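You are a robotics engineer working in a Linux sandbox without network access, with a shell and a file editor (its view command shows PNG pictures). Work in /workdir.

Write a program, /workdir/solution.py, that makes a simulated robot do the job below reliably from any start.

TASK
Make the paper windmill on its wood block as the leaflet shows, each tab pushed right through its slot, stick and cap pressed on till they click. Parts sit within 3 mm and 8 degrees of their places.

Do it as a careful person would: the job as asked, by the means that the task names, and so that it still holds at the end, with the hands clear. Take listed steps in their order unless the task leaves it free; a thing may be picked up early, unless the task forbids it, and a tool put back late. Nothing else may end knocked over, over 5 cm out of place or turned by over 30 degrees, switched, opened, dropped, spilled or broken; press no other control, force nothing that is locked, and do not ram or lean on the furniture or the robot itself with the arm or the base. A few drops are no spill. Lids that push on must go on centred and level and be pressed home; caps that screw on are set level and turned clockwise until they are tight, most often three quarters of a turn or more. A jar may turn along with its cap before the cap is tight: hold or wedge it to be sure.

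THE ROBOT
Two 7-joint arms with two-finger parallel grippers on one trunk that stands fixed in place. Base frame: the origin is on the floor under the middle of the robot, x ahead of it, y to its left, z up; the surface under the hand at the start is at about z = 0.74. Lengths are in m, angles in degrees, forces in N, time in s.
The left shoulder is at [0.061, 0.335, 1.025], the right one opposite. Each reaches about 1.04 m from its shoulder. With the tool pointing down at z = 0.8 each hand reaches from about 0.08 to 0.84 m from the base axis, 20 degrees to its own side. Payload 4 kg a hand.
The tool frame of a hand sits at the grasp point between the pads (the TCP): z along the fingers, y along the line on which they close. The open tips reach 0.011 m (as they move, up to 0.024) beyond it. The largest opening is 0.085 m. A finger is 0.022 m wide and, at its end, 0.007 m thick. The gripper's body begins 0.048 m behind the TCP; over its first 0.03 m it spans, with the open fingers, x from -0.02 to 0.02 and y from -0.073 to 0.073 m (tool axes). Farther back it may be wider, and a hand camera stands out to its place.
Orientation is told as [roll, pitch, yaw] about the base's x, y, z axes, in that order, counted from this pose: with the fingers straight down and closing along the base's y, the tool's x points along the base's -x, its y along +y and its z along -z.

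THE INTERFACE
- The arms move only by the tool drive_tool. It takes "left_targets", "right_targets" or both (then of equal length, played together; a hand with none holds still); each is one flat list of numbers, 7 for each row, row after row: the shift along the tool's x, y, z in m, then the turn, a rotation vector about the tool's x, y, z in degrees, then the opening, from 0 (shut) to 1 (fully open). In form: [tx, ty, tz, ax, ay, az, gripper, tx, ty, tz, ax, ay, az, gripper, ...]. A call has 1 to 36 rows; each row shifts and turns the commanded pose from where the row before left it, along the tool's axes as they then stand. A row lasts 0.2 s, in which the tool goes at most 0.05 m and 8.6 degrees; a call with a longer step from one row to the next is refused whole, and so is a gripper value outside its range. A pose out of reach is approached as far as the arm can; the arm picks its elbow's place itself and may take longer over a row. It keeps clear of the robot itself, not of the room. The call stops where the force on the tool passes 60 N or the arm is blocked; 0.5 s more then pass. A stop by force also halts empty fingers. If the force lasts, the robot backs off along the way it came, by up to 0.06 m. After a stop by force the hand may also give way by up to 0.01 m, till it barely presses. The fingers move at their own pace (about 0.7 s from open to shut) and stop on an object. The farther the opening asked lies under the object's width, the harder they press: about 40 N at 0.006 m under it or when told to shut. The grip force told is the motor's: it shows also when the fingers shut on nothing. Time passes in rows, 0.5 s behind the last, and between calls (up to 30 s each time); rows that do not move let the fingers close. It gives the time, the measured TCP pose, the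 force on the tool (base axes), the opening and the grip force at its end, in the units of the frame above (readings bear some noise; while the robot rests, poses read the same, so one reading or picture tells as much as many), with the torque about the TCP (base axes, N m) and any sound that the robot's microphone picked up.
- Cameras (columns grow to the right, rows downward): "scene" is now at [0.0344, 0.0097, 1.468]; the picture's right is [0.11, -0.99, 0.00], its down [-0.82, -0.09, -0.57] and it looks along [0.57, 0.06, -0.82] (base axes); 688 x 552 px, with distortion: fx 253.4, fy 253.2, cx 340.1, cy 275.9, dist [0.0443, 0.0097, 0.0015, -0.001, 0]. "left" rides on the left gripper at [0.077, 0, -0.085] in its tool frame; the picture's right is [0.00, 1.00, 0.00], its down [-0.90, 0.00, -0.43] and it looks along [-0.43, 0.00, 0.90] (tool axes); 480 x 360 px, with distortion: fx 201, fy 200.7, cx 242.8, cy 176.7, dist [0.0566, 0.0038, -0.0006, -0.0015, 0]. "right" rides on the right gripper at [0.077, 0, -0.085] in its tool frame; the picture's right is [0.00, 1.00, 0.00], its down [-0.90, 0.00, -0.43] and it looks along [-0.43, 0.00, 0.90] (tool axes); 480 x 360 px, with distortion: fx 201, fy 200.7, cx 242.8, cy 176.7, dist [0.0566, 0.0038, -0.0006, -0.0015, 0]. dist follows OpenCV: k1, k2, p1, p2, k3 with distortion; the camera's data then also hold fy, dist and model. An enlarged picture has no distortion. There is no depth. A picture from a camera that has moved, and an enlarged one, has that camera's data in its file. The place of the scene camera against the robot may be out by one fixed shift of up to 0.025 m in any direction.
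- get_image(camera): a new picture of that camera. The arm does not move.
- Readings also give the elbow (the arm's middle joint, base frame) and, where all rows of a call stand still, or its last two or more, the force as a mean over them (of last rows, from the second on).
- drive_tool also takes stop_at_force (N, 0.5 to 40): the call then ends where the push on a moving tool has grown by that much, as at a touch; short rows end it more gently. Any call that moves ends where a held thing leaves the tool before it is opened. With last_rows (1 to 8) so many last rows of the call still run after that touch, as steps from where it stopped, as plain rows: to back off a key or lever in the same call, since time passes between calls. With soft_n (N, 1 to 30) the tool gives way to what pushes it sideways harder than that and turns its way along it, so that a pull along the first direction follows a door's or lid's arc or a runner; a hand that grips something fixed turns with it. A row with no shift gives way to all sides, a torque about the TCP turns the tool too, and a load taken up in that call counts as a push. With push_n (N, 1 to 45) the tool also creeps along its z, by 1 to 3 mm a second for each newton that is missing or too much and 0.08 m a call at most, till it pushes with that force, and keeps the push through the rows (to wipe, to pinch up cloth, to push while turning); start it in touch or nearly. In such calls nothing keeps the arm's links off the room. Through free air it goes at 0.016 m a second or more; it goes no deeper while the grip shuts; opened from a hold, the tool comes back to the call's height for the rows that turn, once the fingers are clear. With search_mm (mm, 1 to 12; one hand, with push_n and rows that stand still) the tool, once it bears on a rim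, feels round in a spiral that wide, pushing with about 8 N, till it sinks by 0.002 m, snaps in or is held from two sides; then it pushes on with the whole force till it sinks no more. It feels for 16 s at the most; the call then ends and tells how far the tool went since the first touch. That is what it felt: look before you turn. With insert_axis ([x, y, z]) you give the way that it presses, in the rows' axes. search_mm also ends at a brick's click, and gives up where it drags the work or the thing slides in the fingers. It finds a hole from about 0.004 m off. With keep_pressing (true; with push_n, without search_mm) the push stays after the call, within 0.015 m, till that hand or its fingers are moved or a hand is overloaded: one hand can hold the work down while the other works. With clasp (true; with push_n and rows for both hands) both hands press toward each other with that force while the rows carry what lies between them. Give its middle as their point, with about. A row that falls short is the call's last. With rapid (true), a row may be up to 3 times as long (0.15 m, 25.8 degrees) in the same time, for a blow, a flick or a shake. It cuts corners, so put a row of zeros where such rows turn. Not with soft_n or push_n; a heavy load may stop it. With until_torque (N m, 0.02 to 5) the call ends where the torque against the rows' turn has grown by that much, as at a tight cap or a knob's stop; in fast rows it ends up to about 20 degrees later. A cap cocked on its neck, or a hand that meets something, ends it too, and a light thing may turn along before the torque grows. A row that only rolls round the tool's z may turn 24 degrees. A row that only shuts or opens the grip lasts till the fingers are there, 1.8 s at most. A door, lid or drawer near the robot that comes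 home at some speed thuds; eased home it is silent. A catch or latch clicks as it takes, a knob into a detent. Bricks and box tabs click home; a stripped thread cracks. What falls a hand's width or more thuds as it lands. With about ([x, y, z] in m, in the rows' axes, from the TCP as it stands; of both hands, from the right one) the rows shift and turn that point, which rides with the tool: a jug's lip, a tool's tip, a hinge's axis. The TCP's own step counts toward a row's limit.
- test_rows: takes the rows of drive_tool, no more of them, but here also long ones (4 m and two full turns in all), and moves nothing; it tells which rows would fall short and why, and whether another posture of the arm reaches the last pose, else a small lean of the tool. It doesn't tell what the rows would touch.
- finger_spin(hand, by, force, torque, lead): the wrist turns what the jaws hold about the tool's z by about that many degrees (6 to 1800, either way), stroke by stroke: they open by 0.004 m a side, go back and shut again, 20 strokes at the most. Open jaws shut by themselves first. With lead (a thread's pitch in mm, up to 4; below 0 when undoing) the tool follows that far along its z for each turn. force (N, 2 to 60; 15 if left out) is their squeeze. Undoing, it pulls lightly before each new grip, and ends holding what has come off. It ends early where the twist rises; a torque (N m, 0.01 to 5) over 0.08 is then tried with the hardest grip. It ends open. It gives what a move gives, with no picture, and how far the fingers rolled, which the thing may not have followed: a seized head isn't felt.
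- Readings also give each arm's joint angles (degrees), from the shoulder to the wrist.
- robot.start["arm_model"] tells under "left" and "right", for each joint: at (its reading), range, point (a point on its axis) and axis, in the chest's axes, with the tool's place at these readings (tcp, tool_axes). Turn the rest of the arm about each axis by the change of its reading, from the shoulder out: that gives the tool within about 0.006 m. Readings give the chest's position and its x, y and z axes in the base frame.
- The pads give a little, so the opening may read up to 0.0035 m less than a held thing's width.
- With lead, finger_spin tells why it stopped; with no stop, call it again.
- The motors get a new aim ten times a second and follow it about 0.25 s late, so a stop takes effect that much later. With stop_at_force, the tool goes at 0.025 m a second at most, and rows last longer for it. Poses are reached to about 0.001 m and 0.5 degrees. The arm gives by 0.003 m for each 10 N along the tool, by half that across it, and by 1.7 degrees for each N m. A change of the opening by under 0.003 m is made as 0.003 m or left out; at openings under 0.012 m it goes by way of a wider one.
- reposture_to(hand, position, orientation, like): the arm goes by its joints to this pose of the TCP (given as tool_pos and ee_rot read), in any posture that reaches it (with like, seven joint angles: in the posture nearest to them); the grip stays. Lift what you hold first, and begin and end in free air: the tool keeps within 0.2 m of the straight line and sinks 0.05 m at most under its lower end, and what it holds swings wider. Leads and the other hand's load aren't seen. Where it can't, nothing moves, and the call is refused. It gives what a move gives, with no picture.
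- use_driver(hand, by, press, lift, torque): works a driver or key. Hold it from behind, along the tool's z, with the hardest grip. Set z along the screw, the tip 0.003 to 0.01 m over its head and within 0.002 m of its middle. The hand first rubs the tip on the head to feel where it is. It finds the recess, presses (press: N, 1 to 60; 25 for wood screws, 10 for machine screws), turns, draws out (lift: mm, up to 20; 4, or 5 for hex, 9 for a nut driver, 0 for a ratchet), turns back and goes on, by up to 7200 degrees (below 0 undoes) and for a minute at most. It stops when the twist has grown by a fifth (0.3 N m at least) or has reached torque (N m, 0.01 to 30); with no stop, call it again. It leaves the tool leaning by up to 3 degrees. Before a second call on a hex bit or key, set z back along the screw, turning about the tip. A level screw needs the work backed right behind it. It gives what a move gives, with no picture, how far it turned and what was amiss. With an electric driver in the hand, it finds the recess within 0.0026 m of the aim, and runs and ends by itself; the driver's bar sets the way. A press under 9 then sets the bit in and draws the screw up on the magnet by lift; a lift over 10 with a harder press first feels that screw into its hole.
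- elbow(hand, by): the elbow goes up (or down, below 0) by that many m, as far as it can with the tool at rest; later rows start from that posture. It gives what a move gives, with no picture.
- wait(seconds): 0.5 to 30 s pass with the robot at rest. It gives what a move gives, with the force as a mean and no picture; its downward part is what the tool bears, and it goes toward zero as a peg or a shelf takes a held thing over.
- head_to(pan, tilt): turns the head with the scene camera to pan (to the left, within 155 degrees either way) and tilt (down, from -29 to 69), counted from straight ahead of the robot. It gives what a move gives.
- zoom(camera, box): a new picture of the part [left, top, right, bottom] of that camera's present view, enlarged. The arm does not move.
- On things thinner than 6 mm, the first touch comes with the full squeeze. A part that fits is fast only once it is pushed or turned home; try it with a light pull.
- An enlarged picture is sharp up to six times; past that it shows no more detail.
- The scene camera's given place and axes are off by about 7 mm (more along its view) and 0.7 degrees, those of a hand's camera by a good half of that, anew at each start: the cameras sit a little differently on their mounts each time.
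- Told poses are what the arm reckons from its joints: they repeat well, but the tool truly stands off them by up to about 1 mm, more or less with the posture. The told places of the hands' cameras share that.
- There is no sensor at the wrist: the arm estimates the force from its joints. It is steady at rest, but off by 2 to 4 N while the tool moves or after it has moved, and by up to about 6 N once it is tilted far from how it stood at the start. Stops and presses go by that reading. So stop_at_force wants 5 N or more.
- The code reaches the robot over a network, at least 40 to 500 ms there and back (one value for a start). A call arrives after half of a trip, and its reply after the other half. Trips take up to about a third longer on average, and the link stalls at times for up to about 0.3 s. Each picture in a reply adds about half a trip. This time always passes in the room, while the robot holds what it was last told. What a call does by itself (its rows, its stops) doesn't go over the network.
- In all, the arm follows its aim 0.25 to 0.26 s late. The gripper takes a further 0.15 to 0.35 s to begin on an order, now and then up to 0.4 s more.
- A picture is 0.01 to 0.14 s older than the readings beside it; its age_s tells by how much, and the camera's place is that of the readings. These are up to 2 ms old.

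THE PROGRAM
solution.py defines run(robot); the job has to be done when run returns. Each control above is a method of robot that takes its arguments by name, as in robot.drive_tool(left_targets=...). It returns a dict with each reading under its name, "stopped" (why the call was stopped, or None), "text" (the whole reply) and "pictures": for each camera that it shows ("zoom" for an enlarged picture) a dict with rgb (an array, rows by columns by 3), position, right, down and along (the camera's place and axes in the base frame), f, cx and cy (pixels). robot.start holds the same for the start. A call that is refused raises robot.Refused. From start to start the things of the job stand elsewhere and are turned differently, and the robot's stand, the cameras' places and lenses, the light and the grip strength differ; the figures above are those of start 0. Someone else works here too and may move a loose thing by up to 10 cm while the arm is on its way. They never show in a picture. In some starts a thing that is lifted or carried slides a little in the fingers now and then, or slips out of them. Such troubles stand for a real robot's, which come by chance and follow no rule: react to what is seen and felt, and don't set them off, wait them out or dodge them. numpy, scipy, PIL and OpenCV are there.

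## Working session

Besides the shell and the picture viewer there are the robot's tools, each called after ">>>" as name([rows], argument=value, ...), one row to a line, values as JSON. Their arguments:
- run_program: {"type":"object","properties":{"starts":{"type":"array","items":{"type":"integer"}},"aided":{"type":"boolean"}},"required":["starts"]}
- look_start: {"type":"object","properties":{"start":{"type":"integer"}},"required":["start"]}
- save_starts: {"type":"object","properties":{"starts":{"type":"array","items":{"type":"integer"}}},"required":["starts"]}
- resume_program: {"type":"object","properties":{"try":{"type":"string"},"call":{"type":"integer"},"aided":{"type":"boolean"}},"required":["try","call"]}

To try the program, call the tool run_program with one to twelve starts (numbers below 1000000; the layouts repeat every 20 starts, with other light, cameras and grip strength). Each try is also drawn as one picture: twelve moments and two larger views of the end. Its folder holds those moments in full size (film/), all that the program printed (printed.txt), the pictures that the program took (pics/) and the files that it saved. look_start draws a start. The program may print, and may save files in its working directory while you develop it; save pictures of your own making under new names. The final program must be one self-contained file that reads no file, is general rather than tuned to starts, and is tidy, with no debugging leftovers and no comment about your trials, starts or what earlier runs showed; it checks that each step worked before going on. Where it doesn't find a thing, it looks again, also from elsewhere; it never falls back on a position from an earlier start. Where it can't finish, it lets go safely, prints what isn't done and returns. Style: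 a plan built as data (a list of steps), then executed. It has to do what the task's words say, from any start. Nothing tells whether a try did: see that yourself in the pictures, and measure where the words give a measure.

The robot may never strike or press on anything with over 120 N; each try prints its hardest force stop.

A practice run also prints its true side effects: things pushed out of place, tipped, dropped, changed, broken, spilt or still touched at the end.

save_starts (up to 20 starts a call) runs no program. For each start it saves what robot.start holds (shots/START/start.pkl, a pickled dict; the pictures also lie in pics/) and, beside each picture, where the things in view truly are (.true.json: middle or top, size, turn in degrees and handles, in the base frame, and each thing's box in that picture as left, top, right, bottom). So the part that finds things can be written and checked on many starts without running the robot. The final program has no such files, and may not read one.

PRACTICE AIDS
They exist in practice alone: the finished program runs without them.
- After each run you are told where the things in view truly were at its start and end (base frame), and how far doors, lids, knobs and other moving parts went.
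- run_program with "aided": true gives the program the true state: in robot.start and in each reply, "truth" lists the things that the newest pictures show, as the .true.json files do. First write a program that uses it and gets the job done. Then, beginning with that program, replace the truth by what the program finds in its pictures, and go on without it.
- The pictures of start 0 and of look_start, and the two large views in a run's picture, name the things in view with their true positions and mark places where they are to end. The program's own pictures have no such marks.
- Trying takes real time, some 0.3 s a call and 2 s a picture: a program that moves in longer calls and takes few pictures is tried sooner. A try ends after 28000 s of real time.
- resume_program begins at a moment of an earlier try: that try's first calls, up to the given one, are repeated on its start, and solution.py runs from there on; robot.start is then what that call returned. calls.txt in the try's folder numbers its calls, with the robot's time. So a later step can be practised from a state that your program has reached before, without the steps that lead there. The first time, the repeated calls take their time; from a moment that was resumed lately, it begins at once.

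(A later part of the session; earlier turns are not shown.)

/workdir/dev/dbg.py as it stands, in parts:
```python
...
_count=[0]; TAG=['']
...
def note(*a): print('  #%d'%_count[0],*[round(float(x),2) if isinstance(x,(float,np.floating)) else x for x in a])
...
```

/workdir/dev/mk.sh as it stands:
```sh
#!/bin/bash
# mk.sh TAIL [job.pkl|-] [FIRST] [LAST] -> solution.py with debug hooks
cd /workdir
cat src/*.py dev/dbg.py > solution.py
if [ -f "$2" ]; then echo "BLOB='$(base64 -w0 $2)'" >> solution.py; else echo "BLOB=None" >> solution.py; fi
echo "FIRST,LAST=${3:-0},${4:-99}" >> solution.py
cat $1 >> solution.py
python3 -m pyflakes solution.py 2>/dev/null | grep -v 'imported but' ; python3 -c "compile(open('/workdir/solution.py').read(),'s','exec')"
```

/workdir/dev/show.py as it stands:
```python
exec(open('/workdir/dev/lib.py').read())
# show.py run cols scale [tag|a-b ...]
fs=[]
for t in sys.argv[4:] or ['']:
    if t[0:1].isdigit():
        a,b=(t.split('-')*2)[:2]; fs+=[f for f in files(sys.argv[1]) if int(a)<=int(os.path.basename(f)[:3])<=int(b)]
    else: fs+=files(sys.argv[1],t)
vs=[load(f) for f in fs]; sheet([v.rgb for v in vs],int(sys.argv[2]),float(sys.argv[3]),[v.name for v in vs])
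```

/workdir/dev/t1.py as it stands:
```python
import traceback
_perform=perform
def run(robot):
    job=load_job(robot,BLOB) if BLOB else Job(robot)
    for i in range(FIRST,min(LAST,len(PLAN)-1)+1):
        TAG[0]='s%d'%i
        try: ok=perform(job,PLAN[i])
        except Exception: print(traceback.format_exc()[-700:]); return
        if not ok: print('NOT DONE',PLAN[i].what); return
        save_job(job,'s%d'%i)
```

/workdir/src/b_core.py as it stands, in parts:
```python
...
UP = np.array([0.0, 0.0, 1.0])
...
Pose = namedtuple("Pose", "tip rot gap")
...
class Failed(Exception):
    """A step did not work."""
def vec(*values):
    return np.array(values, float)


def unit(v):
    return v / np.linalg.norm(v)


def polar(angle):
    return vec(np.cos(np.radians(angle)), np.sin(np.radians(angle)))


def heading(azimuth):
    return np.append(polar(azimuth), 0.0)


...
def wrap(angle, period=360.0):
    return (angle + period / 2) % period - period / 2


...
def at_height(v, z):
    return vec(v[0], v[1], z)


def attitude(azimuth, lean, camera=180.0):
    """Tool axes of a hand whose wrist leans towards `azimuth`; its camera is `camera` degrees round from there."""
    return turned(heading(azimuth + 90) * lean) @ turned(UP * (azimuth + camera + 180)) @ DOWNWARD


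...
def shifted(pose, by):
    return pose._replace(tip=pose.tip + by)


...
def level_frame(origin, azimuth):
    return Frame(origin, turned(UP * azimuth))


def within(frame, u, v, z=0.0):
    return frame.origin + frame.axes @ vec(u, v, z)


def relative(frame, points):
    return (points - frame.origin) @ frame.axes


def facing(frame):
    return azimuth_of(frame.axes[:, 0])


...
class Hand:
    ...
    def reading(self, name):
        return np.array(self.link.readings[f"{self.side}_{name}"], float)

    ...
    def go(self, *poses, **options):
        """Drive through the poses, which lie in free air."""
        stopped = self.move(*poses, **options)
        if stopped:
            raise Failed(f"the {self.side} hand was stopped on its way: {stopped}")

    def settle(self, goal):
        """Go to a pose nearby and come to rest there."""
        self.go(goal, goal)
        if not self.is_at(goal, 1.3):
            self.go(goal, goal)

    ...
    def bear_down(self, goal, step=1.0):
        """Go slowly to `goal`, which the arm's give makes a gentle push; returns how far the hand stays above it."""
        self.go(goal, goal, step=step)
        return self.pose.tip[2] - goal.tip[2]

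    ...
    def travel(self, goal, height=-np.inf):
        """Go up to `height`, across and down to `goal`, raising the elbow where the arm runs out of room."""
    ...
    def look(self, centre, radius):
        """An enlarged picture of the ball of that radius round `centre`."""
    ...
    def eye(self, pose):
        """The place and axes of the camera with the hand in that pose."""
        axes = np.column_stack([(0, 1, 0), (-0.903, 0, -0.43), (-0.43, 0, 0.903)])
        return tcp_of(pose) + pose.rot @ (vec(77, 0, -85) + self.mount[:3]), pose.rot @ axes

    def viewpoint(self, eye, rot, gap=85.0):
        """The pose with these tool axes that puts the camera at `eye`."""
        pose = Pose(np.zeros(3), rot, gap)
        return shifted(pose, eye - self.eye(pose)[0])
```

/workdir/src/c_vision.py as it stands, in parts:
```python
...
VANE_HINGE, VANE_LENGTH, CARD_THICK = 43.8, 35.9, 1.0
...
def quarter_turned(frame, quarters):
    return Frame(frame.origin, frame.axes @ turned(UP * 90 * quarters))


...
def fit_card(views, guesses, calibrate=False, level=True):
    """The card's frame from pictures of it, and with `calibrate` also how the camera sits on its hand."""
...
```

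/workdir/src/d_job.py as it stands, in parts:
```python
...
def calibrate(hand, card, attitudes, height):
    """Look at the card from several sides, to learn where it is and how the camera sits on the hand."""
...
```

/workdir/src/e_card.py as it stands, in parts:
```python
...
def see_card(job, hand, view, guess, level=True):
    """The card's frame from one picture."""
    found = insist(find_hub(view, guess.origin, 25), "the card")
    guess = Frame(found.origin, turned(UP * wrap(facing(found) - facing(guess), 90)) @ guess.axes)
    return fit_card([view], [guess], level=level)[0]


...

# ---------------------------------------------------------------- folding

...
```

>>> resume_program(try="021_start5", call=62, aided=true)

```text
start 5: the program ran to its end; ended at 155 s after 34 calls; force stops 0; side effects: none; picture: runs/023_start5/film.png
truly, at the start (base frame, m): hub bead middle [0.543, 0.384, 0.748], turned -178.0 degrees; hub bead middle [0.64, 0.303, 0.757], turned 37.0 degrees; windmill card middle [0.575, 0.065, 0.776], turned -45.0 degrees; pinned stick middle [0.577, 0.23, 0.781], turned 0.0 degrees; pin cap middle [0.71, 0.324, 0.76], turned 125.0 degrees; windmill card fourth tip middle [0.521, -0.021, 0.776], turned to -0.0 degrees (shut 149.0, open 0.0); windmill card third vane middle [0.503, 0.079, 0.776], turned to -0.0 degrees (shut 80.0, open 0.0); windmill card third tip middle [0.489, 0.119, 0.776], turned to -0.0 degrees (shut 149.0, open 0.0); windmill card fourth vane middle [0.561, -0.007, 0.776], turned to -0.0 degrees (shut 80.0, open 0.0); windmill card second vane middle [0.589, 0.137, 0.776], turned to -0.0 degrees (shut 80.0, open 0.0); paper windmill board middle [0.575, -0.055, 0.765], turned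 -90.0 degrees; windmill card second tip middle [0.629, 0.152, 0.776], turned to -0.0 degrees (shut 149.0, open 0.0); windmill card first vane middle [0.647, 0.051, 0.776], turned to -0.0 degrees (shut 80.0, open 0.0)
truly, at the end (base frame, m): hub bead middle [0.543, 0.384, 0.748], turned -178.0 degrees; hub bead middle [0.574, -0.175, 0.799], turned -24.0 degrees; windmill card middle [0.575, -0.174, 0.806], turned -55.0 degrees; pinned stick middle [0.575, -0.237, 0.809], turned -90.0 degrees; pin cap middle [0.71, 0.324, 0.76], turned 125.0 degrees; windmill card fourth vane middle [0.548, -0.243, 0.806], turned to -0.0 degrees (shut 80.0, open 0.0); windmill card first tip middle [0.65, -0.243, 0.806], turned to -0.0 degrees (shut 149.0, open 0.0); windmill card third tip middle [0.499, -0.106, 0.806], turned to -0.0 degrees (shut 149.0, open 0.0); windmill card first vane middle [0.643, -0.201, 0.806], turned to -0.0 degrees (shut 80.0, open 0.0); windmill card fourth tip middle [0.506, -0.25, 0.806], turned to -0.0 degrees (shut 149.0, open 0.0); windmill card second vane middle [0.601, -0.106, 0.806], turned to -0.0 degrees (shut 80.0, open 0.0); windmill card third vane middle [0.506, -0.148, 0.806], turned to -0.1 degrees (shut 80.0, open 0.0); windmill card second tip middle [0.643, -0.099, 0.806], turned to -0.0 degrees (shut 149.0, open 0.0); bamboo handle middle [0.575, -0.348, 0.791], turned -90.0 degrees; paper windmill board middle [0.575, -0.055, 0.765], turned -90.0 degrees; paper windmill leaflet middle [0.898, -0.128, 0.873], turned -95.0 degrees
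truly, parts that move: windmill card fourth tip turns from 149 (shut) to 0 (open) degrees: -0 at the start, -0 to -0 on the way, -0 at the end; windmill card third vane turns from 80 (shut) to 0 (open) degrees: -0 at the start, -0.1 to -0 on the way, -0.1 at the end; windmill card third tip turns from 149 (shut) to 0 (open) degrees: -0 at the start, -0 to -0 on the way, -0 at the end; windmill card fourth vane turns from 80 (shut) to 0 (open) degrees: -0 at the start, -0 to -0 on the way, -0 at the end; windmill card second vane turns from 80 (shut) to 0 (open) degrees: -0 at the start, -0 to -0 on the way, -0 at the end; windmill card second tip turns from 149 (shut) to 0 (open) degrees: -0 at the start, -0 to -0 on the way, -0 at the end; windmill card first vane turns from 80 (shut) to 0 (open) degrees: -0 at the start, -0 to -0 on the way, -0 at the end; windmill card first tip turns from 149 (shut) to 0 (open) degrees: -0 at the start, -0 to -0 on the way, -0 at the end
  #64 card [ 0.15  0.16 -0.08] -45.02
  #70 pinch 1.2 [ 1.8  2.1 -0.1]
  #74 card in hand [-1.35  2.71 -0.8 ] [-0.55 -0.46  1.44] [-1.85  2.53 10.7 ]
  #76 card in hand [ 0.05 -0.1   0.14] [-0.22  0.17 -0.03] [0.16 0.02 4.91]
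  #80 card on pin [0.08 0.08 0.28] [ 0.   -0.22  0.03] [-0.16  0.11 -6.51] [ 0.5  1.2 -1.3]
  #86 card left [-0.22 -0.06  0.59] [-0.11 -0.53 -1.21]
== saved s5 after call 86 t 135.7
  #96 hub [-0.2   0.52  0.91] 0.62 [-3.71  0.28  2.44  0.15 -0.18 -0.64]
== saved s6 after call 96 t 155.3
```

View /workdir/runs/023_start5/film.png

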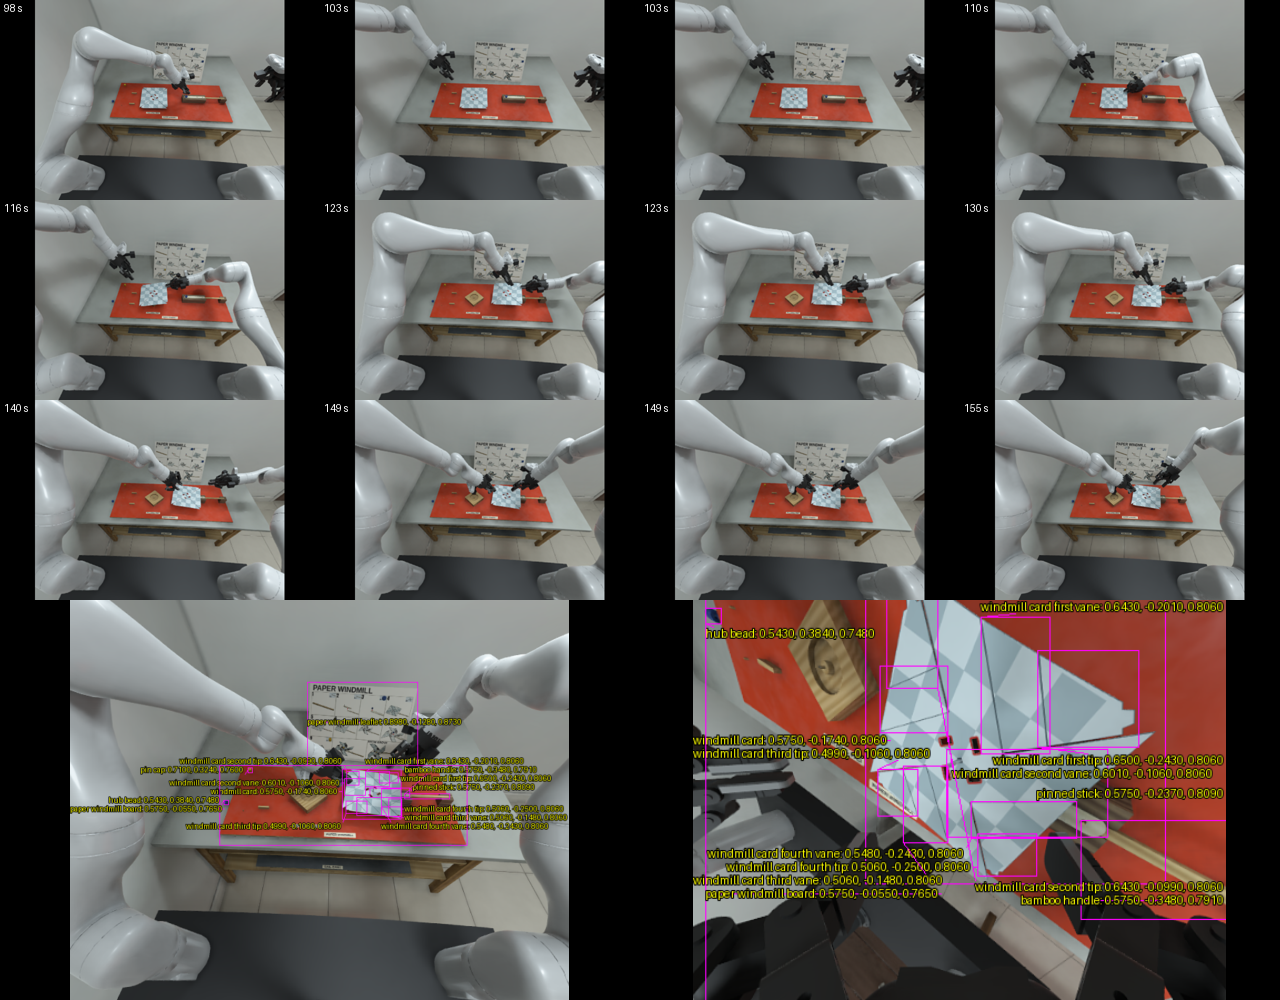

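```bash
cd /workdir; cat runs/023_start5/log.txt | cut -c1-190; python3 dev/show.py 023 3 0.9 74-96
```

```text
63 s5 100.9 l 9 [568.8  97.6 904.7] [0.2, 25.3, 100.1] w 0.0604 F [-0.7, -0.3, 0.7] J [ -8  40 -32  90  -4  44  67] E [ 322  371 1351] 
65 s5 102.9 l 5 [ 568.6  197.5 1005.4] [0.2, 25.3, 100.1] w 0.0604 F [-0.4, -0.4, 0.8] J [-21  32 -35  83  -7  62  74] E [ 261  415 1384] 
66 s5 106.8 r 16 [644.7 -68.3 798.4] [-57.2, -0.1, -168.0] w 0.0196 F [0.5, 1.1, 0.9] J [  7  71  16  60 -71  85  43] E [ 456 -285 1161] 
67 s5 107.8 r 2 [644.4 -68.1 784.4] [-57.0, -0.1, -168.0] w 0.0196 F [0.5, 1.5, 0.6] J [  7  72  16  59 -71  85  44] E [ 458 -284 1152] 
68 s5 109.5 r 5 [635.9 -32.3 783.8] [-57.0, -0.1, -168.0] w 0.0196 F [-0.4, -0.2, 0.0] J [ 11  71  16  61 -73  82  43] E [ 453 -261 1157] 
69 s5 112.9 r 14 [638.8 -37.6 812.2] [-79.6, 0.0, -168.0] w 0.0196 F [1.8, 2.0, -0.1] J [  2  82   6  53 -79  94  46] E [ 476 -323 1086] 
70 s5 114.3 r 1 [638.7 -37.5 812. ] [-79.6, 0.0, -168.0] w 0.0012 F [1.8, 2.1, -0.1] J [  2  82   6  53 -79  94  46] E [ 476 -323 1086] 
71 s5 115.9 r 5 [638.3 -37.7 842.2] [-79.6, 0.0, -168.0] w 0.0012 F [0.3, 1.6, 0.4] J [  2  78   7  55 -80  95  45] E [ 472 -320 1112] 
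72 s5 119.7 r 16 [ 617.4 -288.5  858.9] [-79.8, 0.0, -178.6] w 0.0012 F [1.5, 1.1, -0.9] J [-23  74   5  62 -67 103  52] E [ 431 -493 1139] 
73 s5 122.5 l 10 [ 572.6 -165.2  967. ] [-0.2, 36.7, 99.7] w 0.0604 F [-1.7, -0.1, 0.5] J [ 18  46 -31  70  -5  41  48] E [ 349  244 1319] 
75 s5 123.8 r 2 [ 619.3 -290.8  853.1] [-79.7, -0.1, -178.5] w 0.0012 F [1.7, 0.9, -1.2] J [-23  75   5  61 -67 103  52] E [ 432 -495 1133] 
77 s5 125.1 r 2 [ 619.2 -290.8  849.9] [-79.7, 0.0, -178.5] w 0.0012 F [0.1, -0.3, 0.5] J [-23  75   5  61 -67 103  52] E [ 432 -495 1131] 
78 s5 126.7 r 5 [ 619.4 -290.6  845.2] [-79.7, 0.0, -178.5] w 0.0012 F [1.1, 1.8, 0.5] J [-23  76   5  60 -67 103  52] E [ 433 -496 1127] 
79 s5 128.5 r 6 [ 618.9 -290.8  841.4] [-79.7, -0.1, -178.5] w 0.0012 F [0.5, 1.2, -1.3] J [-23  76   5  60 -67 102  52] E [ 434 -496 1124] 
82 s5 130.3 r 4 [ 619.1 -290.6  836. ] [-79.8, -0.1, -178.5] w 0.0012 F [2.5, 0.7, 0.1] J [-23  77   4  60 -67 102  52] E [ 435 -497 1119] 
83 s5 131.5 r 1 [ 619.2 -290.7  836.3] [-79.7, 0.0, -178.5] w 0.014 F [2.6, 0.7, 0.3] J [-23  77   4  60 -67 102  52] E [ 435 -497 1119] 
84 s5 133.8 r 9 [ 619.8 -335.2  836.1] [-79.7, -0.1, -178.5] w 0.014 F [1.3, 0.9, -0.5] J [-27  79   5  53 -65 106  50] E [ 427 -521 1102] 
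85 s5 135.7 r 6 [ 619.9 -335.4  905.9] [-79.7, -0.1, -178.6] w 0.014 F [0.4, 0.5, -0.6] J [-29  72   0  56 -62 106  45] E [ 408 -528 1156] 
87 s6 139.8 l 16 [546.6 -95.1 938.2] [37.0, -19.2, -139.7] w 0.0256 F [-0.9, 0.0, 0.9] J [ 20  36 -12  94 -47  28 -37] E [ 292  250 1366] 
88 s6 142.2 l 9 [533.  -62.1 921.9] [0.1, -43.0, -69.9] w 0.0072 F [-0.8, 0.0, 3.0] J [ 21  34  -7 104 -69  26 -76] E [ 278  253 1376] 
89 s6 145.8 r 14 [ 582.9 -264.8  894.5] [-0.1, 39.9, -85.3] w 0.0852 F [-0.2, 0.8, -1.7] J [-17  46  -5  80 -36  72 125] E [ 349 -423 1317] 
91 s6 148.7 r 10 [ 544.2 -224.6  916.7] [-18.5, 17.5, -157.6] w 0.0852 F [-1.2, 0.4, -0.1] J [  7  28  13 102 -41  51  56] E [ 259 -312 1395] 
93 s6 152.1 r 12 [ 565.6 -181.8  930.6] [-7.0, -6.9, 125.2] w 0.0852 F [0.7, -0.8, -0.6] J [ 34  36  38  86 -34  66 -42] E [ 271 -196 1363] 
95 s6 155.3 r 11 [ 586.4 -240.3  915.3] [-30.2, 0.1, -160.0] w 0.0852 F [0.9, 0.5, -0.1] J [  1  46  13  71 -36  83  40] E [ 361 -330 1319] 
```

View /tmp/m.png

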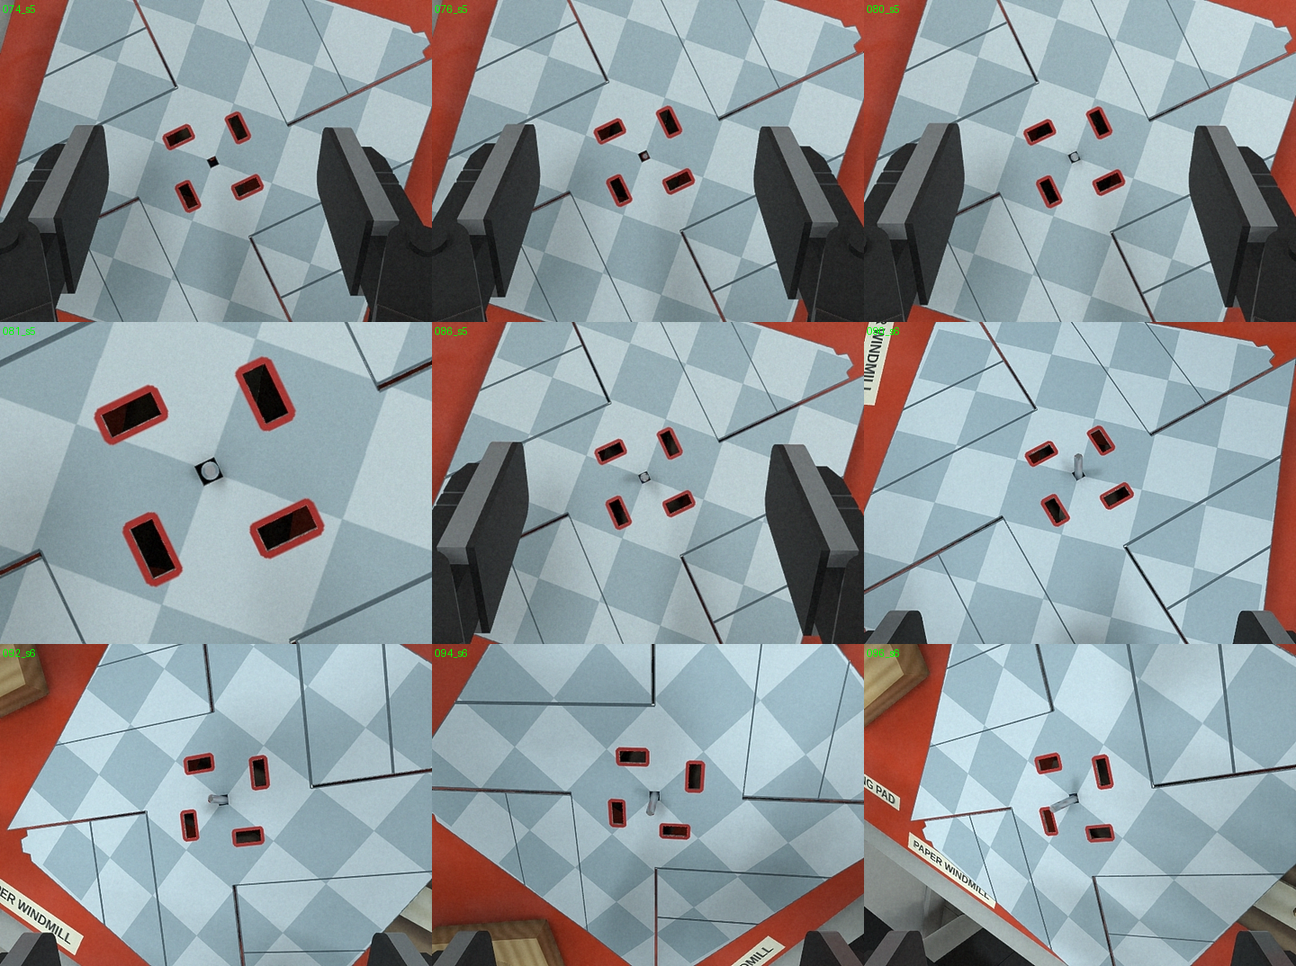

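```bash
cd /workdir; cat dev/e6.py; sed -n 1,40p dev/e5.py; grep -n "def hinge" -A8 dev/base.py; ls runs | head -16; cat runs/013*/printed.txt | head -50
```

```text
def reach(w): return 0.0107-0.0433+np.sqrt(0.05715**2-(w/2-0.0052)**2)
def run(robot):
    b=B(robot); b.show=lambda h:None
    C=np.array([0.575,0.115,0.776]); s=2**-.5
    U=np.array([-s,-s,0]); V=np.cross(UP,U)
    def P(u,v,z): return C+(u*U+v*V+z*UP)/1000
    RL=frame([0.15,-0.66,-0.72],[1,0.2,0]); 
    if RL[2,0]<0: RL=frame([0.15,-0.66,-0.72],[-1,-0.2,0])
    repost(b,'left',P(-15,-30,100)-RL[:,2]*0.024,RL)
    b.go('left',P(-15,-30,20)-RL[:,2]*0.024,RL,0)
    b.go('left',P(-15,-30,7)-RL[:,2]*0.024,RL,0,step=0.002); B.show(b,'left')
    def R(a):
        z=-U*np.sin(np.radians(a))-UP*np.cos(np.radians(a))
        return frame(z,-np.cross(z,V))
    repost(b,'right',P(150,15,100)-R(35)[:,2]*0.024,R(35))
    def pose(u,z,w,a,v=15):
        Q=R(a); n=-U*np.cos(np.radians(a))+UP*np.sin(np.radians(a))
        return (P(u,v,z)-n*w/2000-Q[:,2]*reach(w/1000),Q,w/85)
    def log(x):
        l=b.last
        print(x,hinge(l,'fourth')[:2],hinge(l,'fourth')[3:],l['right_wrist_force'],l['right_grip_width'],l['text'].split('head pan')[1][20:],l['stopped'] or '')
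    def pb(u,z,v=15,w=60,a=35): return pose(u-w*np.cos(np.radians(a)),z+w*np.sin(np.radians(a)),w,a,v)
    cs=lambda t:np.array([np.cos(np.radians(t)),np.sin(np.radians(t))])
    b.path('right',[pb(140,40),pb(135,-14)])
    H=np.array([79.4,5]); c=14*cs(55)
    b.path('right',[pb(122,-14),pb(121.5,-1.5)],step=0.006); log('A0')
    for t in (20,35,55):
        b.path('right',[pb(*(H+50*cs(t)-c))],step=0.006); log(t)
    b.path('right',[pb(*(H+36*cs(t))) for t in (75,95,115,125)],step=0.008); log('A')
    b.path('right',[pb(*(H+36*cs(t))) for t in (100,75)]+[pb(125,45),pb(125,45,76),pb(95,-14,76)],step=0.015); log('rel')
    Pv=np.array([44,0.])
    b.path('right',[pb(69,-14,76),pb(69,0,76)]+[pb(*(Pv+32*cs(t)-12*cs(55)),76) for t in (30,55)],step=0.006); log('B0')
    b.path('right',[pb(*(Pv+21*cs(t)),76) for t in (75,95)],step=0.005); log('B')
    b.path('right',[pb(65,17,76),pb(110,25,76),pose(75,60,60,35,76)],step=0.012); log('rel')
    k=0
    for x in [(72,55,45,35),(45,55,45,35),(33,45,45,35),(30,35,45,35),(35,29,35,35),(39,25,25,35),(41,22,18,35),(42,21,14,35),(40,20,14,35),(38,19,14,32),(36,18.5,14,29),(34,18,14,26),(32,18,14,26)]:
        b.path('right',[pose(*x)]*2,step=0.005)
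        if k>3: b.pic('right','a%x'%k,[150,100,330,235])
        k+=1
        log(x)
    b.path('right',[pose(25,25,35,26)]*3+[pose(50,80,35,26)],step=0.005)
    log('end'); b.pic('right','af',[150,60,330,195])
def run(robot):
    b=B(robot); b.show=lambda h:None
    C=np.array([0.575,0.115,0.7755]); s=2**-.5
    U=np.array([-s,-s,0]); V=np.cross(UP,U)
    def P(u,v,z): return C+(u*U+v*V+z*UP)/1000
    RL=rpy(0,40,-110)@np.eye(3); RL=frame([0.15,-0.62,-0.77],[1,0.2,0]); 
    if RL[2,0]<0: RL=frame([0.15,-0.62,-0.77],[-1,-0.2,0])
    repost(b,'left',P(-25,-15,100)-RL[:,2]*0.024,RL)
    b.go('left',P(-25,-15,20)-RL[:,2]*0.024,RL,0)
    b.go('left',P(-25,-15,2)-RL[:,2]*0.024,RL,0,step=0.002,stop_at_force=6); B.show(b,'left')
    def R(t):
        z=-U*np.cos(np.radians(t))-UP*np.sin(np.radians(t))
        return frame(z,np.cross(z,V))
    print(R(90)[:,0],V)
    repost(b,'right',P(150,15,100)-R(55)[:,2]*0.024,R(55))
    def tip(u,v,z,t,g=0,**k):
        Q=R(t); b.go('right',P(u,v,z)-Q[:,2]*0.024,Q,g,**k)
    print(robot.test_rows(right_targets=[0,0,0.05,0,0,0,0, 0,0,0.5,0,0,0,0])['text'])
    tip(150,15,40,55); B.show(b,'right')
    tip(150,15,-17,55)
    b.pic('right','a0'); b.pic('scene','b0',[280,220,400,316]); b.pic('left','c0')
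    k=1
    for (u,z) in [(126,-17),(124,-6),(120,10),(110,25),(95,40),(75,50),(55,55),(35,55),(20,50),(60,75),(140,80)]:
        tip(u,15,z,55,step=0.005)
        b.pic('right','a%x'%k); k+=1
        r=robot.wait(seconds=0.5)
        print(u,z,hinge(r,'fourth'),r['right_wrist_force'],r['left_wrist_force'])
    for i in range(3):
        r=robot.wait(seconds=5); print(hinge(r,'fourth'))
43:def hinge(l,n):
44-    d={t['name']:t for t in l.get('truth',[])}
45-    g=lambda k:d.get('windmill card %s %s'%(n,k),{}).get('now')
46-    c=d.get('windmill card',{})
47-    return g('vane'),g('tip'),c.get('centre'),c.get('yaw'),c.get('tilt')
48-def frame(z,y):
49-    z=np.array(z,float); z/=np.linalg.norm(z); y=np.array(y,float); y-=z*(y@z); y/=np.linalg.norm(y)
50-    return np.stack([np.cross(y,z),y,z],1)
51-def reach(w): return 0.024-0.013*(w/0.085)**2.6
002_start1
003_start4
004_start4
005_start13
006_start1
007_start1
008_start1
009_start13
010_start13
011_start13
012_start13
013_start13
014_start13
015_start13
016_start16
016_start4
like [-10.  38.  -7. 103. 124. -48. -56.]
left t 12.0 [0.5612, 0.1625, 0.8935] [-1.2, 43.4, 101.1] F [-1.3, -2.4, -0.2] w 0.0851 0.1 J [-9.6, 37.6, -6.6, 102.8, 123.6, -48.8, -55.0] None []
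left t 15.7 [0.5613, 0.163, 0.8015] [-1.0, 43.1, 101.4] F [-1.0, -0.9, 0.6] w 0.0 24.7 J [-11.2, 48.6, -9.2, 104.6, 116.1, -40.6, -41.3] None []
like [ 23.  25. -15. 122.  17.  -1.  84.]
right t 21.1 [0.4699, -0.0118, 0.8956] [35.2, -0.1, -45.1] F [-0.4, -1.6, -1.4] w 0.0851 0.0 J [23.0, 24.6, -14.3, 122.4, 11.2, -1.1, 89.5] None []
A0 (4.5, 4.5) (-45.0, 0) [-1.1, -0.5, -0.1] 0.0603  
20 (9.8, 9.4) (-44.0, 0) [-0.2, -0.9, -1.1] 0.0603  
35 (13.9, 18.1) (-44.0, 0) [-1.6, -1.4, -0.2] 0.0603  
55 (14.9, 35.6) (-44.0, 0) [-0.2, -1.2, -0.3] 0.0603  
A (7.6, 116.0) (-44.0, 0) [-1.1, -1.6, -1.3] 0.0603  
rel (1.4, 58.2) (-44.0, 0) [-1.0, -1.0, -0.1] 0.0603  
B0 (48.1, 58.0) (-43.0, 2) [-0.4, -2.7, 0.2] 0.0603  
B (83.6, 58.0) (-43.0, 1) [-1.3, -2.2, -1.2] 0.0603  
rel (40.2, 58.0) (-43.0, 0) [0.4, -1.4, -0.5] 0.0603  
(72, 55, 45, 35) (40.2, 58.0) (-43.0, 0) [-1.6, -1.5, 0.6] 0.0451  
(45, 55, 45, 35) (52.9, 76.2) (-43.0, 0) [-1.5, -0.4, 1.2] 0.0451  
(33, 45, 45, 35) (55.3, 98.3) (-43.0, 0) [-0.4, -2.7, -0.3] 0.0451  
(30, 35, 45, 35) (55.2, 114.3) (-43.0, 0) [-1.8, -0.8, 0.3] 0.0451  
(35, 29, 35, 35) (45.7, 126.5) (-43.0, 0) [-0.1, -1.1, 1.2] 0.0352  
(39, 25, 25, 35) (43.2, 134.7) (-43.0, 0) [0.1, -2.1, 0.3] 0.0252  
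(41, 22, 18, 35) (49.9, 141.8) (-43.0, 0) [0.2, -1.8, -1.0] 0.0185  
(42, 21, 14, 35) (54.2, 143.9) (-43.0, 0) [-0.1, 0.4, -1.0] 0.0144  
(40, 20, 14, 35) (57.0, 146.2) (-43.0, 0) [-1.2, -1.2, 0.2] 0.0144  
(38, 19, 14, 32) (60.6, 147.8) (-43.0, 0) [-0.5, -0.9, 0.6] 0.0144  
(36, 18.5, 14, 29) (68.1, 146.3) (-43.0, 0) [-1.2, -2.0, 0.5] 0.0144  
(34, 18, 14, 26) (72.1, 146.6) (-43.0, 0) [-0.3, -2.4, 0.2] 0.0144  
(32, 18, 14, 26) (77.5, 145.0) (-43.0, 0) [-1.3, -3.7, 3.7] 0.0152  
end (40.1, 83.9) (-43.0, 0) [0.5, -0.1, 0.4] 0.0348  
```

```bash
cd /workdir; python3 - <<'E'
p='src/e_card.py'; s=open(p).read()
s=s[:s.index("# ---------------------------------------------------------------- folding")]
open(p,'w').write(s.rstrip()+"\n")
open('src/f_fold.py','w').write('''

# ---------------------------------------------------------------- turning the card on the pin

# Each vane is folded while its cut points this way.
STATION = -70.0


def clamp_pose(job):
    """The left fingers on the card either side of the pin, leaning away from the vane at the station."""
    rot = attitude(STATION + 180, 43, 0)
    return Pose(job.card.origin - 11 * rot[:, 0] - heading(STATION), rot, 8.0)


def stand_back(job):
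    job.left.travel(shifted(clamp_pose(job), heading(STATION + 180) * 110 + UP * 90), job.clear_height)


def measure_card(job):
    stand_back(job)
    attitudes = [attitude(-85, 40, 180), attitude(-110, 25, 135), attitude(-100, 10, 45), attitude(-70, 30, 90)]
    job.hub = calibrate(job.right, job.card, attitudes, -np.inf)
    note("hub", job.hub.origin - job.card.origin, facing(job.hub) - facing(job.card), job.right.mount)


def see_hub(job, turned_by=0.0, clamped=False):
    """Measure the card with the right hand's camera, from the posture in which that hand folds."""
    hand, guess = job.right, level_frame(job.hub.origin, facing(job.hub) + turned_by)
    pose = hand.viewpoint(guess.origin, attitude(STATION, 30, 90), 60.0)
    _, down, along = hand.eye(pose)[1].T
    hand.travel(shifted(pose, -220 * unit(along - 0.15 * down)), guess.origin[2] + 70)
    view = hand.look(guess.origin, 85)
    seen = fit_card([view], [guess])[0] if clamped else see_card(job, hand, view, guess)
    note("seen", seen.origin - job.hub.origin, facing(seen))
    job.hub = seen._replace(origin=at_height(seen.origin, job.hub.origin[2]))


def turn_card(job, azimuth):
    """Push the card round with the shut fingers until its first vane points that way."""
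    hand = job.right
    for _ in range(5):
        by = wrap(azimuth - facing(job.hub))
        if abs(by) < 4:
            return
        vane = quarter_turned(job.hub, max(job.folded - 1, 0))
        u, v, normal = (112, -27.5, -45) if by > 0 else (105, -1, 90) if job.folded else (107, 32.5, 45)

        def pusher(angle, clear=0.0):
            frame = level_frame(vane.origin, facing(vane) + angle)
            tip = within(frame, *(vec(u, v) + (11 + clear) * polar(normal)), -5)
            return Pose(tip, attitude(facing(frame) + wrap(normal - 90, 180), 0, 90), 0.0)

        hand.travel(shifted(pusher(0, 8), UP * 12), job.hub.origin[2] + 60)
        hand.go(pusher(0, 8), step=8)
        slow = by - np.clip(by, -6, 6)
        hand.go(*(pusher(angle) for angle in np.linspace(0, slow, int(abs(slow) / 6) + 2)), step=8)
        hand.go(pusher(by), pusher(by, 8), step=2.5)
        hand.go(shifted(pusher(by, 8), UP * 65), step=25)
        see_hub(job, by)
    raise Failed("the card did not turn as far as it should")


# ---------------------------------------------------------------- folding

def jaws(vane, corner, gap, tilt, finger, v=15.0):
    """The hand astride a fold, with the end of one pad (finger -1 is the inner, 1 the outer) at corner = (u, z)."""
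    u, z = corner - finger * gap / 2 * polar(-tilt)
    return Pose(within(vane, u, v, z), attitude(facing(vane), tilt, 90), gap)


def jaws_round(vane, vane_angle, tip_angle, gap, tilt):
    """The hand that holds the vane and its tip at these angles: the inner pad's end on the tip, the outer pad on the ridge."""
    ridge = vec(VANE_HINGE, 0) + VANE_LENGTH * polar(vane_angle)
    along, off, closing = polar(vane_angle + tip_angle), polar(vane_angle + tip_angle - 90), polar(-tilt)
    if vane_angle <= 90 - tilt:
        reach = (gap - CARD_THICK + CARD_THICK / 2 * off @ closing) / -(along @ closing)
    else:
        outside = polar(vane_angle - 90)
        reach = (CARD_THICK / 2 * (1 - off @ outside) - gap * closing @ outside) / (along @ outside)
    return jaws(vane, ridge + reach * along + CARD_THICK / 2 * off, gap, tilt, -1)


def crease(job, vane):
    """Bend the tip up and then the vane, each from below with the outer finger."""
    hand, tip_hinge, hinge = job.right, vec(VANE_HINGE + VANE_LENGTH, 5), vec(VANE_HINGE, 0)

    def outer(corner, gap=60.0, v=15.0):
        return jaws(vane, np.array(corner), gap, 35, 1, v)

    hand.go(outer((140, 40)), outer((137, -14)), step=25)
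    hinges(job, "A-")
    hand.go(outer((122, -14)), outer((121.5, -1.5)), *(outer(tip_hinge + 50 * polar(t) - 14 * polar(55)) for t in (20, 35, 55)),
            *(outer(tip_hinge + 36 * polar(t)) for t in (75, 95, 115, 125)), step=7)
    hinges(job, "A")
    hand.go(*(outer(tip_hinge + 36 * polar(t)) for t in (100, 75)), outer((92, 8)), outer((78, -12), 40, 25), step=10)
    hinges(job, "B-")
    hand.go(outer((69, -14), 40, 25), outer((69, 0), 45, 25), *(outer(hinge + 32 * polar(t) - 12 * polar(55), 60, 25) for t in (30, 55)),
            *(outer(hinge + 21 * polar(t), 60, 25) for t in (75, 95)), step=6)
    hinges(job, "B")
    hand.go(outer((65, 17), 60, 25), outer((95, 25), 60, 25), *(jaws(vane, vec(u, z), 60, 35, -1) for u, z in ((46, 94), (85, 85), (80, 55))), step=14)
    hinges(job, "C-")


def tuck(job, vane):
    """Roll the tip inwards between the jaws until its tab clicks into the slot."""
    hand, before = job.right, job.link.clicks
    hand.go(*(jaws(vane, vec(u, z), gap, 35, -1) for u, z, gap in ((72, 55, 45), (45, 55, 45), (33, 45, 45), (30, 35, 45), (35, 29, 35))), step=6)
    hinges(job, "C")
    for shape in ((46, 135, 26, 35), (50, 145, 18, 33), (54, 152, 18, 28), (57, 156, 18, 25), (60, 156, 18, 24), (63, 155, 18, 23),
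                  (66, 154, 18, 22), (69, 153, 18, 20), (72, 152, 18, 18), (76, 150.5, 18, 16)):
        hand.go(*[jaws_round(vane, *shape)] * 2, step=4)
        hinges(job, shape)
        if job.link.clicks > before:
            break
    here = relative(vane, hand.pose.tip)[[0, 2]]
    hand.go(*[jaws(vane, here, 32, 20, 0)] * 3, step=4)
    hinges(job, "open")
    hand.go(*[jaws(vane, vec(46.5, 30), 32, 20, 1)] * 3, step=2)
    hinges(job, "seat")
    hand.go(jaws(vane, vec(56, 32), 32, 20, 1), jaws(vane, vec(70, 75), 32, 20, 1), step=8)
    hinges(job, "end")


def fold_vane(job, number):
    turn_card(job, STATION - 90 * number)
    clamp = clamp_pose(job)
    job.left.travel(shifted(clamp, UP * 25 + heading(STATION + 180) * 25))
    job.left.settle(shifted(clamp, UP * 4))
    left = job.left.bear_down(shifted(clamp, -UP * 7), 2)
    note("clamp", left, job.left.reading("wrist_force"))
    see_hub(job, clamped=True)
    vane = quarter_turned(job.hub, number)
    crease(job, vane)
    tuck(job, vane)
    see_hub(job, clamped=True)
    job.left.go(shifted(clamp, UP * 4), shifted(clamp, UP * 25 + heading(STATION + 180) * 25), step=8)
    stand_back(job)
    job.folded = number + 1
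''')
open('dev/dbg.py','a').write('''def hinges(job,tag):
    l=job.link.readings; d={t['name']:t for t in l.get('truth',[])}
    n=('first','second','third','fourth')[min(job.folded,3)]
    g=lambda k:d.get('windmill card %s %s'%(n,k),{}).get('now')
    c=d.get('windmill card',{})
    if d: print('  #%d'%_count[0],tag,g('vane'),g('tip'),'yaw',c.get('yaw'),'tilt',c.get('tilt'),'FR',l['right_wrist_force'],'FL',l['left_wrist_force'],'clicks',job.link.clicks)
''')
E
dev/mk.sh dev/t1.py runs/023_start5/job_s6.pkl 7 7
```

```text
(no output)
```

>>> resume_program(try="023_start5", call=96, aided=true)

```text
start 5: the program ran to its end; ended at 216 s after 35 calls; force stops 0; side effects: none; picture: runs/024_start5/film.png
truly, at the start (base frame, m): hub bead middle [0.543, 0.384, 0.748], turned -178.0 degrees; hub bead middle [0.64, 0.303, 0.757], turned 37.0 degrees; windmill card middle [0.575, 0.065, 0.776], turned -45.0 degrees; pinned stick middle [0.577, 0.23, 0.781], turned 0.0 degrees; pin cap middle [0.71, 0.324, 0.76], turned 125.0 degrees; windmill card fourth tip middle [0.521, -0.021, 0.776], turned to -0.0 degrees (shut 149.0, open 0.0); windmill card third vane middle [0.503, 0.079, 0.776], turned to -0.0 degrees (shut 80.0, open 0.0); windmill card third tip middle [0.489, 0.119, 0.776], turned to -0.0 degrees (shut 149.0, open 0.0); windmill card fourth vane middle [0.561, -0.007, 0.776], turned to -0.0 degrees (shut 80.0, open 0.0); windmill card second vane middle [0.589, 0.137, 0.776], turned to -0.0 degrees (shut 80.0, open 0.0); paper windmill board middle [0.575, -0.055, 0.765], turned -90.0 degrees; windmill card second tip middle [0.629, 0.152, 0.776], turned to -0.0 degrees (shut 149.0, open 0.0); windmill card first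 vane middle [0.647, 0.051, 0.776], turned to -0.0 degrees (shut 80.0, open 0.0)
truly, at the end (base frame, m): hub bead middle [0.543, 0.384, 0.748], turned -178.0 degrees; hub bead middle [0.574, -0.175, 0.799], turned -24.0 degrees; windmill card middle [0.574, -0.174, 0.806], turned -71.0 degrees; pinned stick middle [0.575, -0.236, 0.809], turned -90.0 degrees; pin cap middle [0.71, 0.324, 0.76], turned 125.0 degrees; windmill card first tip middle [0.607, -0.202, 0.827], turned to 148.2 degrees (shut 149.0, open 0.0); windmill card first vane middle [0.628, -0.205, 0.823], turned to 79.4 degrees (shut 80.0, open 0.0); windmill card third tip middle [0.519, -0.088, 0.806], turned to -0.0 degrees (shut 149.0, open 0.0); windmill card fourth vane middle [0.53, -0.233, 0.806], turned to -0.0 degrees (shut 80.0, open 0.0); windmill card third vane middle [0.515, -0.13, 0.806], turned to -0.1 degrees (shut 80.0, open 0.0); windmill card fourth tip middle [0.487, -0.229, 0.806], turned to -0.0 degrees (shut 149.0, open 0.0); windmill card second vane middle [0.618, -0.116, 0.806], turned to -0.0 degrees (shut 80.0, open 0.0); bamboo handle middle [0.575, -0.348, 0.791], turned -90.0 degrees; paper windmill board middle [0.575, -0.055, 0.765], turned -90.0 degrees; windmill card second tip middle [0.66, -0.12, 0.806], turned to -0.0 degrees (shut 149.0, open 0.0); paper windmill leaflet middle [0.898, -0.128, 0.873], turned -95.0 degrees
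truly, parts that move: windmill card fourth tip turns from 149 (shut) to 0 (open) degrees: -0 at the start, -0 to -0 on the way, -0 at the end; windmill card third vane turns from 80 (shut) to 0 (open) degrees: -0 at the start, -0.1 to -0 on the way, -0.1 at the end; windmill card third tip turns from 149 (shut) to 0 (open) degrees: -0 at the start, -0 to -0 on the way, -0 at the end; windmill card fourth vane turns from 80 (shut) to 0 (open) degrees: -0 at the start, -0 to -0 on the way, -0 at the end; windmill card second vane turns from 80 (shut) to 0 (open) degrees: -0 at the start, -0 to -0 on the way, -0 at the end; windmill card second tip turns from 149 (shut) to 0 (open) degrees: -0 at the start, -0 to -0 on the way, -0 at the end; windmill card first vane turns from 80 (shut) to 0 (open) degrees: -0 at the start, -0 to 88.2 on the way, 79.4 at the end; windmill card first tip turns from 149 (shut) to 0 (open) degrees: -0 at the start, -0 to 152.9 on the way, 148.2 at the end
  #103 seen [-1.09  0.44  0.25] -72.02
  #106 clamp 6.99 [-2.7  0.8 10. ]
  #108 seen [ 1.41 -1.52 -0.53] -72.16
  #109 A- -0.0 -0.0 yaw -73.0 tilt 1 FR [-1.4, 1.3, -0.5] FL [-2.1, 0.3, 9.7] clicks 0
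  #110 A 9.3 114.0 yaw -72.0 tilt 1 FR [0.3, 0.1, -1.3] FL [-1.9, 0.2, 8.9] clicks 0
  #111 B- 2.0 56.2 yaw -72.0 tilt 0 FR [0.6, 0.3, 1.2] FL [-2.0, 0.4, 8.9] clicks 0
  #112 B 88.2 54.7 yaw -72.0 tilt 5 FR [-0.9, -0.8, -2.0] FL [-2.8, 2.0, 9.7] clicks 0
  #113 C- 42.3 54.9 yaw -72.0 tilt 0 FR [1.4, -0.3, -1.1] FL [-1.8, 0.5, 8.8] clicks 0
  #114 C 50.6 122.8 yaw -72.0 tilt 0 FR [1.4, -1.2, -0.5] FL [-1.9, 0.5, 8.8] clicks 0
  #115 (46, 135, 26, 35) 48.0 130.3 yaw -72.0 tilt 0 FR [1.3, -1.3, -0.4] FL [-1.9, 0.4, 8.8] clicks 0
  #116 (50, 145, 18, 33) 52.1 139.7 yaw -72.0 tilt 0 FR [0.4, -0.7, -1.1] FL [-1.7, 0.5, 8.8] clicks 0
  #117 (54, 152, 18, 28) 55.8 145.9 yaw -72.0 tilt 1 FR [-0.2, -0.6, -0.9] FL [-2.0, 0.4, 8.9] clicks 0
  #118 (57, 156, 18, 25) 57.8 152.7 yaw -72.0 tilt 0 FR [-1.9, 0.7, 1.2] FL [-1.8, 0.3, 8.9] clicks 0
  #119 (60, 156, 18, 24) 60.2 152.9 yaw -72.0 tilt 0 FR [-0.2, -0.6, 0.5] FL [-2.0, 0.4, 8.8] clicks 0
  #120 (63, 155, 18, 23) 64.5 150.7 yaw -72.0 tilt 1 FR [-1.1, -0.5, -0.7] FL [-1.8, 0.4, 8.8] clicks 0
  #121 (66, 154, 18, 22) 66.3 150.3 yaw -72.0 tilt 1 FR [-0.7, -0.1, -0.4] FL [-1.9, 0.4, 8.9] clicks 0
  #122 (69, 153, 18, 20) 68.2 150.2 yaw -72.0 tilt 1 FR [0.4, -1.3, -0.8] FL [-2.0, 0.8, 9.0] clicks 0
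  #123 (72, 152, 18, 18) 71.2 150.1 yaw -72.0 tilt 2 FR [0.9, -1.1, -0.8] FL [-2.1, 1.1, 9.1] clicks 0
  #124 (76, 150.5, 18, 16) 73.2 150.0 yaw -72.0 tilt 2 FR [0.1, -2.6, -0.4] FL [-2.1, 1.5, 9.2] clicks 0
  #125 open 79.4 148.1 yaw -72.0 tilt 0 FR [-1.4, -1.3, -0.8] FL [-1.7, 0.7, 8.3] clicks 1
  #126 seat 79.4 148.1 yaw -72.0 tilt 6 FR [0.2, -1.9, -0.9] FL [-2.6, 2.3, 9.2] clicks 1
  #127 end 79.4 148.1 yaw -72.0 tilt 1 FR [-0.2, -1.2, -1.4] FL [-1.4, 0.7, 8.3] clicks 1
  #129 seen [ 0.47 -0.07 -0.58] -71.2
== saved s7 after call 131 t 216.3
```

```bash
cd /workdir; python3 dev/show.py 024 3 0.9 103-129; cat runs/024_start5/log.txt | cut -c1-170 | sed -n '1,12p;28,40p'; dev/mk.sh dev/t1.py runs/024_start5/job_s7.pkl 8 12
```

```text
97 s7 157.7 r 8 [ 682.2 -244.4  838.3] [0.3, 0.1, 170.7] w 0.0 F [-0.5, -1.8, -1.2] J [ 21  56  30  60 -26  70  -2] E [ 389 -212 1258] 
98 s7 158.7 r 2 [ 682.4 -244.3  826.5] [-0.2, 0.0, 170.8] w 0.0 F [-1.2, -1.5, -0.6] J [ 20  56  30  61 -27  68  -2] E [ 393 -213 1254] 
99 s7 160.5 r 6 [ 660.9 -258.8  826.4] [0.1, 0.2, 161.2] w 0.0 F [0.4, -0.3, -1.6] J [ 22  54  32  68 -28  65  -8] E [ 380 -209 1270] 
100 s7 163.1 r 10 [ 659.5 -271.3  826.5] [0.2, -0.1, 155.0] w 0.0 F [0.2, -2.0, -0.6] J [ 22  54  34  69 -30  66 -12] E [ 382 -210 1268] 
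101 s7 164.4 r 3 [ 658.6 -272.4  891.7] [-0.4, -0.1, 154.9] w 0.0 F [-1.5, -1.2, -2.0] J [ 21  50  35  65 -28  73 -13] E [ 363 -219 1295] 
102 s7 166.9 r 9 [ 587.4 -236.5  918.9] [-29.8, 0.2, -159.9] w 0.0604 F [1.1, 0.4, -0.5] J [  2  45  15  71 -36  83  40] E [ 360 -324 1320] 
104 s7 168.7 l 4 [ 562.6 -141.7  856. ] [0.2, -42.9, -70.1] w 0.0072 F [-0.9, 1.9, 0.6] J [ 27  46  -9  93 -72  20 -76] E [ 334  197 1316] 
105 s7 169.7 l 2 [ 571.  -165.1  835.8] [0.1, -43.0, -70.1] w 0.0072 F [-2.7, 1.1, 0.6] J [ 29  50  -9  88 -72  19 -77] E [ 345  179 1295] 
106 s7 171.7 l 7 [ 573.3 -165.8  831.6] [0.4, -43.4, -70.2] w 0.0072 F [-2.7, 0.8, 10.0] J [ 28  51 -10  88 -74  18 -74] E [ 351  183 1290] 
107 s7 172.7 r 2 [ 586.6 -236.8  917.8] [-29.9, -0.3, -160.0] w 0.0604 F [-0.6, -1.0, -1.1] J [  2  46  15  70 -36  84  40] E [ 362 -324 1318] 
109 s7 174.9 r 7 [ 626.6 -286.4  825.2] [-35.3, 0.0, -162.3] w 0.0604 F [-1.4, 1.3, -0.5] J [ -6  60  12  61 -40  84  45] E [ 421 -377 1235] 
110 s7 179.1 r 18 [ 602.9 -214.3  874.7] [-34.8, 0.0, -162.4] w 0.0608 F [0.3, 0.1, -1.3] J [  1  51  12  70 -41  81  40] E [ 389 -331 1287] 
126 s7 209.3 r 17 [ 600.7 -207.3  865.1] [-20.1, 0.0, -162.2] w 0.0324 F [0.2, -1.9, -0.9] J [ 12  47  18  75 -34  71  34] E [ 363 -274 1312] 
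127 s7 211.4 r 8 [ 608.8 -230.4  909.9] [-20.1, 0.0, -162.2] w 0.032 F [-0.2, -1.2, -1.4] J [  9  45  19  70 -32  78  33] E [ 355 -289 1322] 
128 s7 212.7 r 3 [ 588.1 -238.   918.2] [-29.9, 0.2, -159.8] w 0.06 F [0.1, 1.0, 0.1] J [  2  46  15  71 -36  83  40] E [ 361 -325 1319] 
130 s7 214.7 l 6 [ 561.4 -140.9  850.8] [-0.7, -42.7, -69.9] w 0.0072 F [-0.7, 1.7, 1.2] J [ 27  47  -9  92 -72  21 -76] E [ 336  197 1313] 
131 s7 216.3 l 5 [533.5 -61.6 921.6] [0.1, -43.0, -70.0] w 0.0072 F [-3.1, 2.3, 2.2] J [ 22  33  -5 104 -70  27 -75] E [ 276  248 1377] 
```

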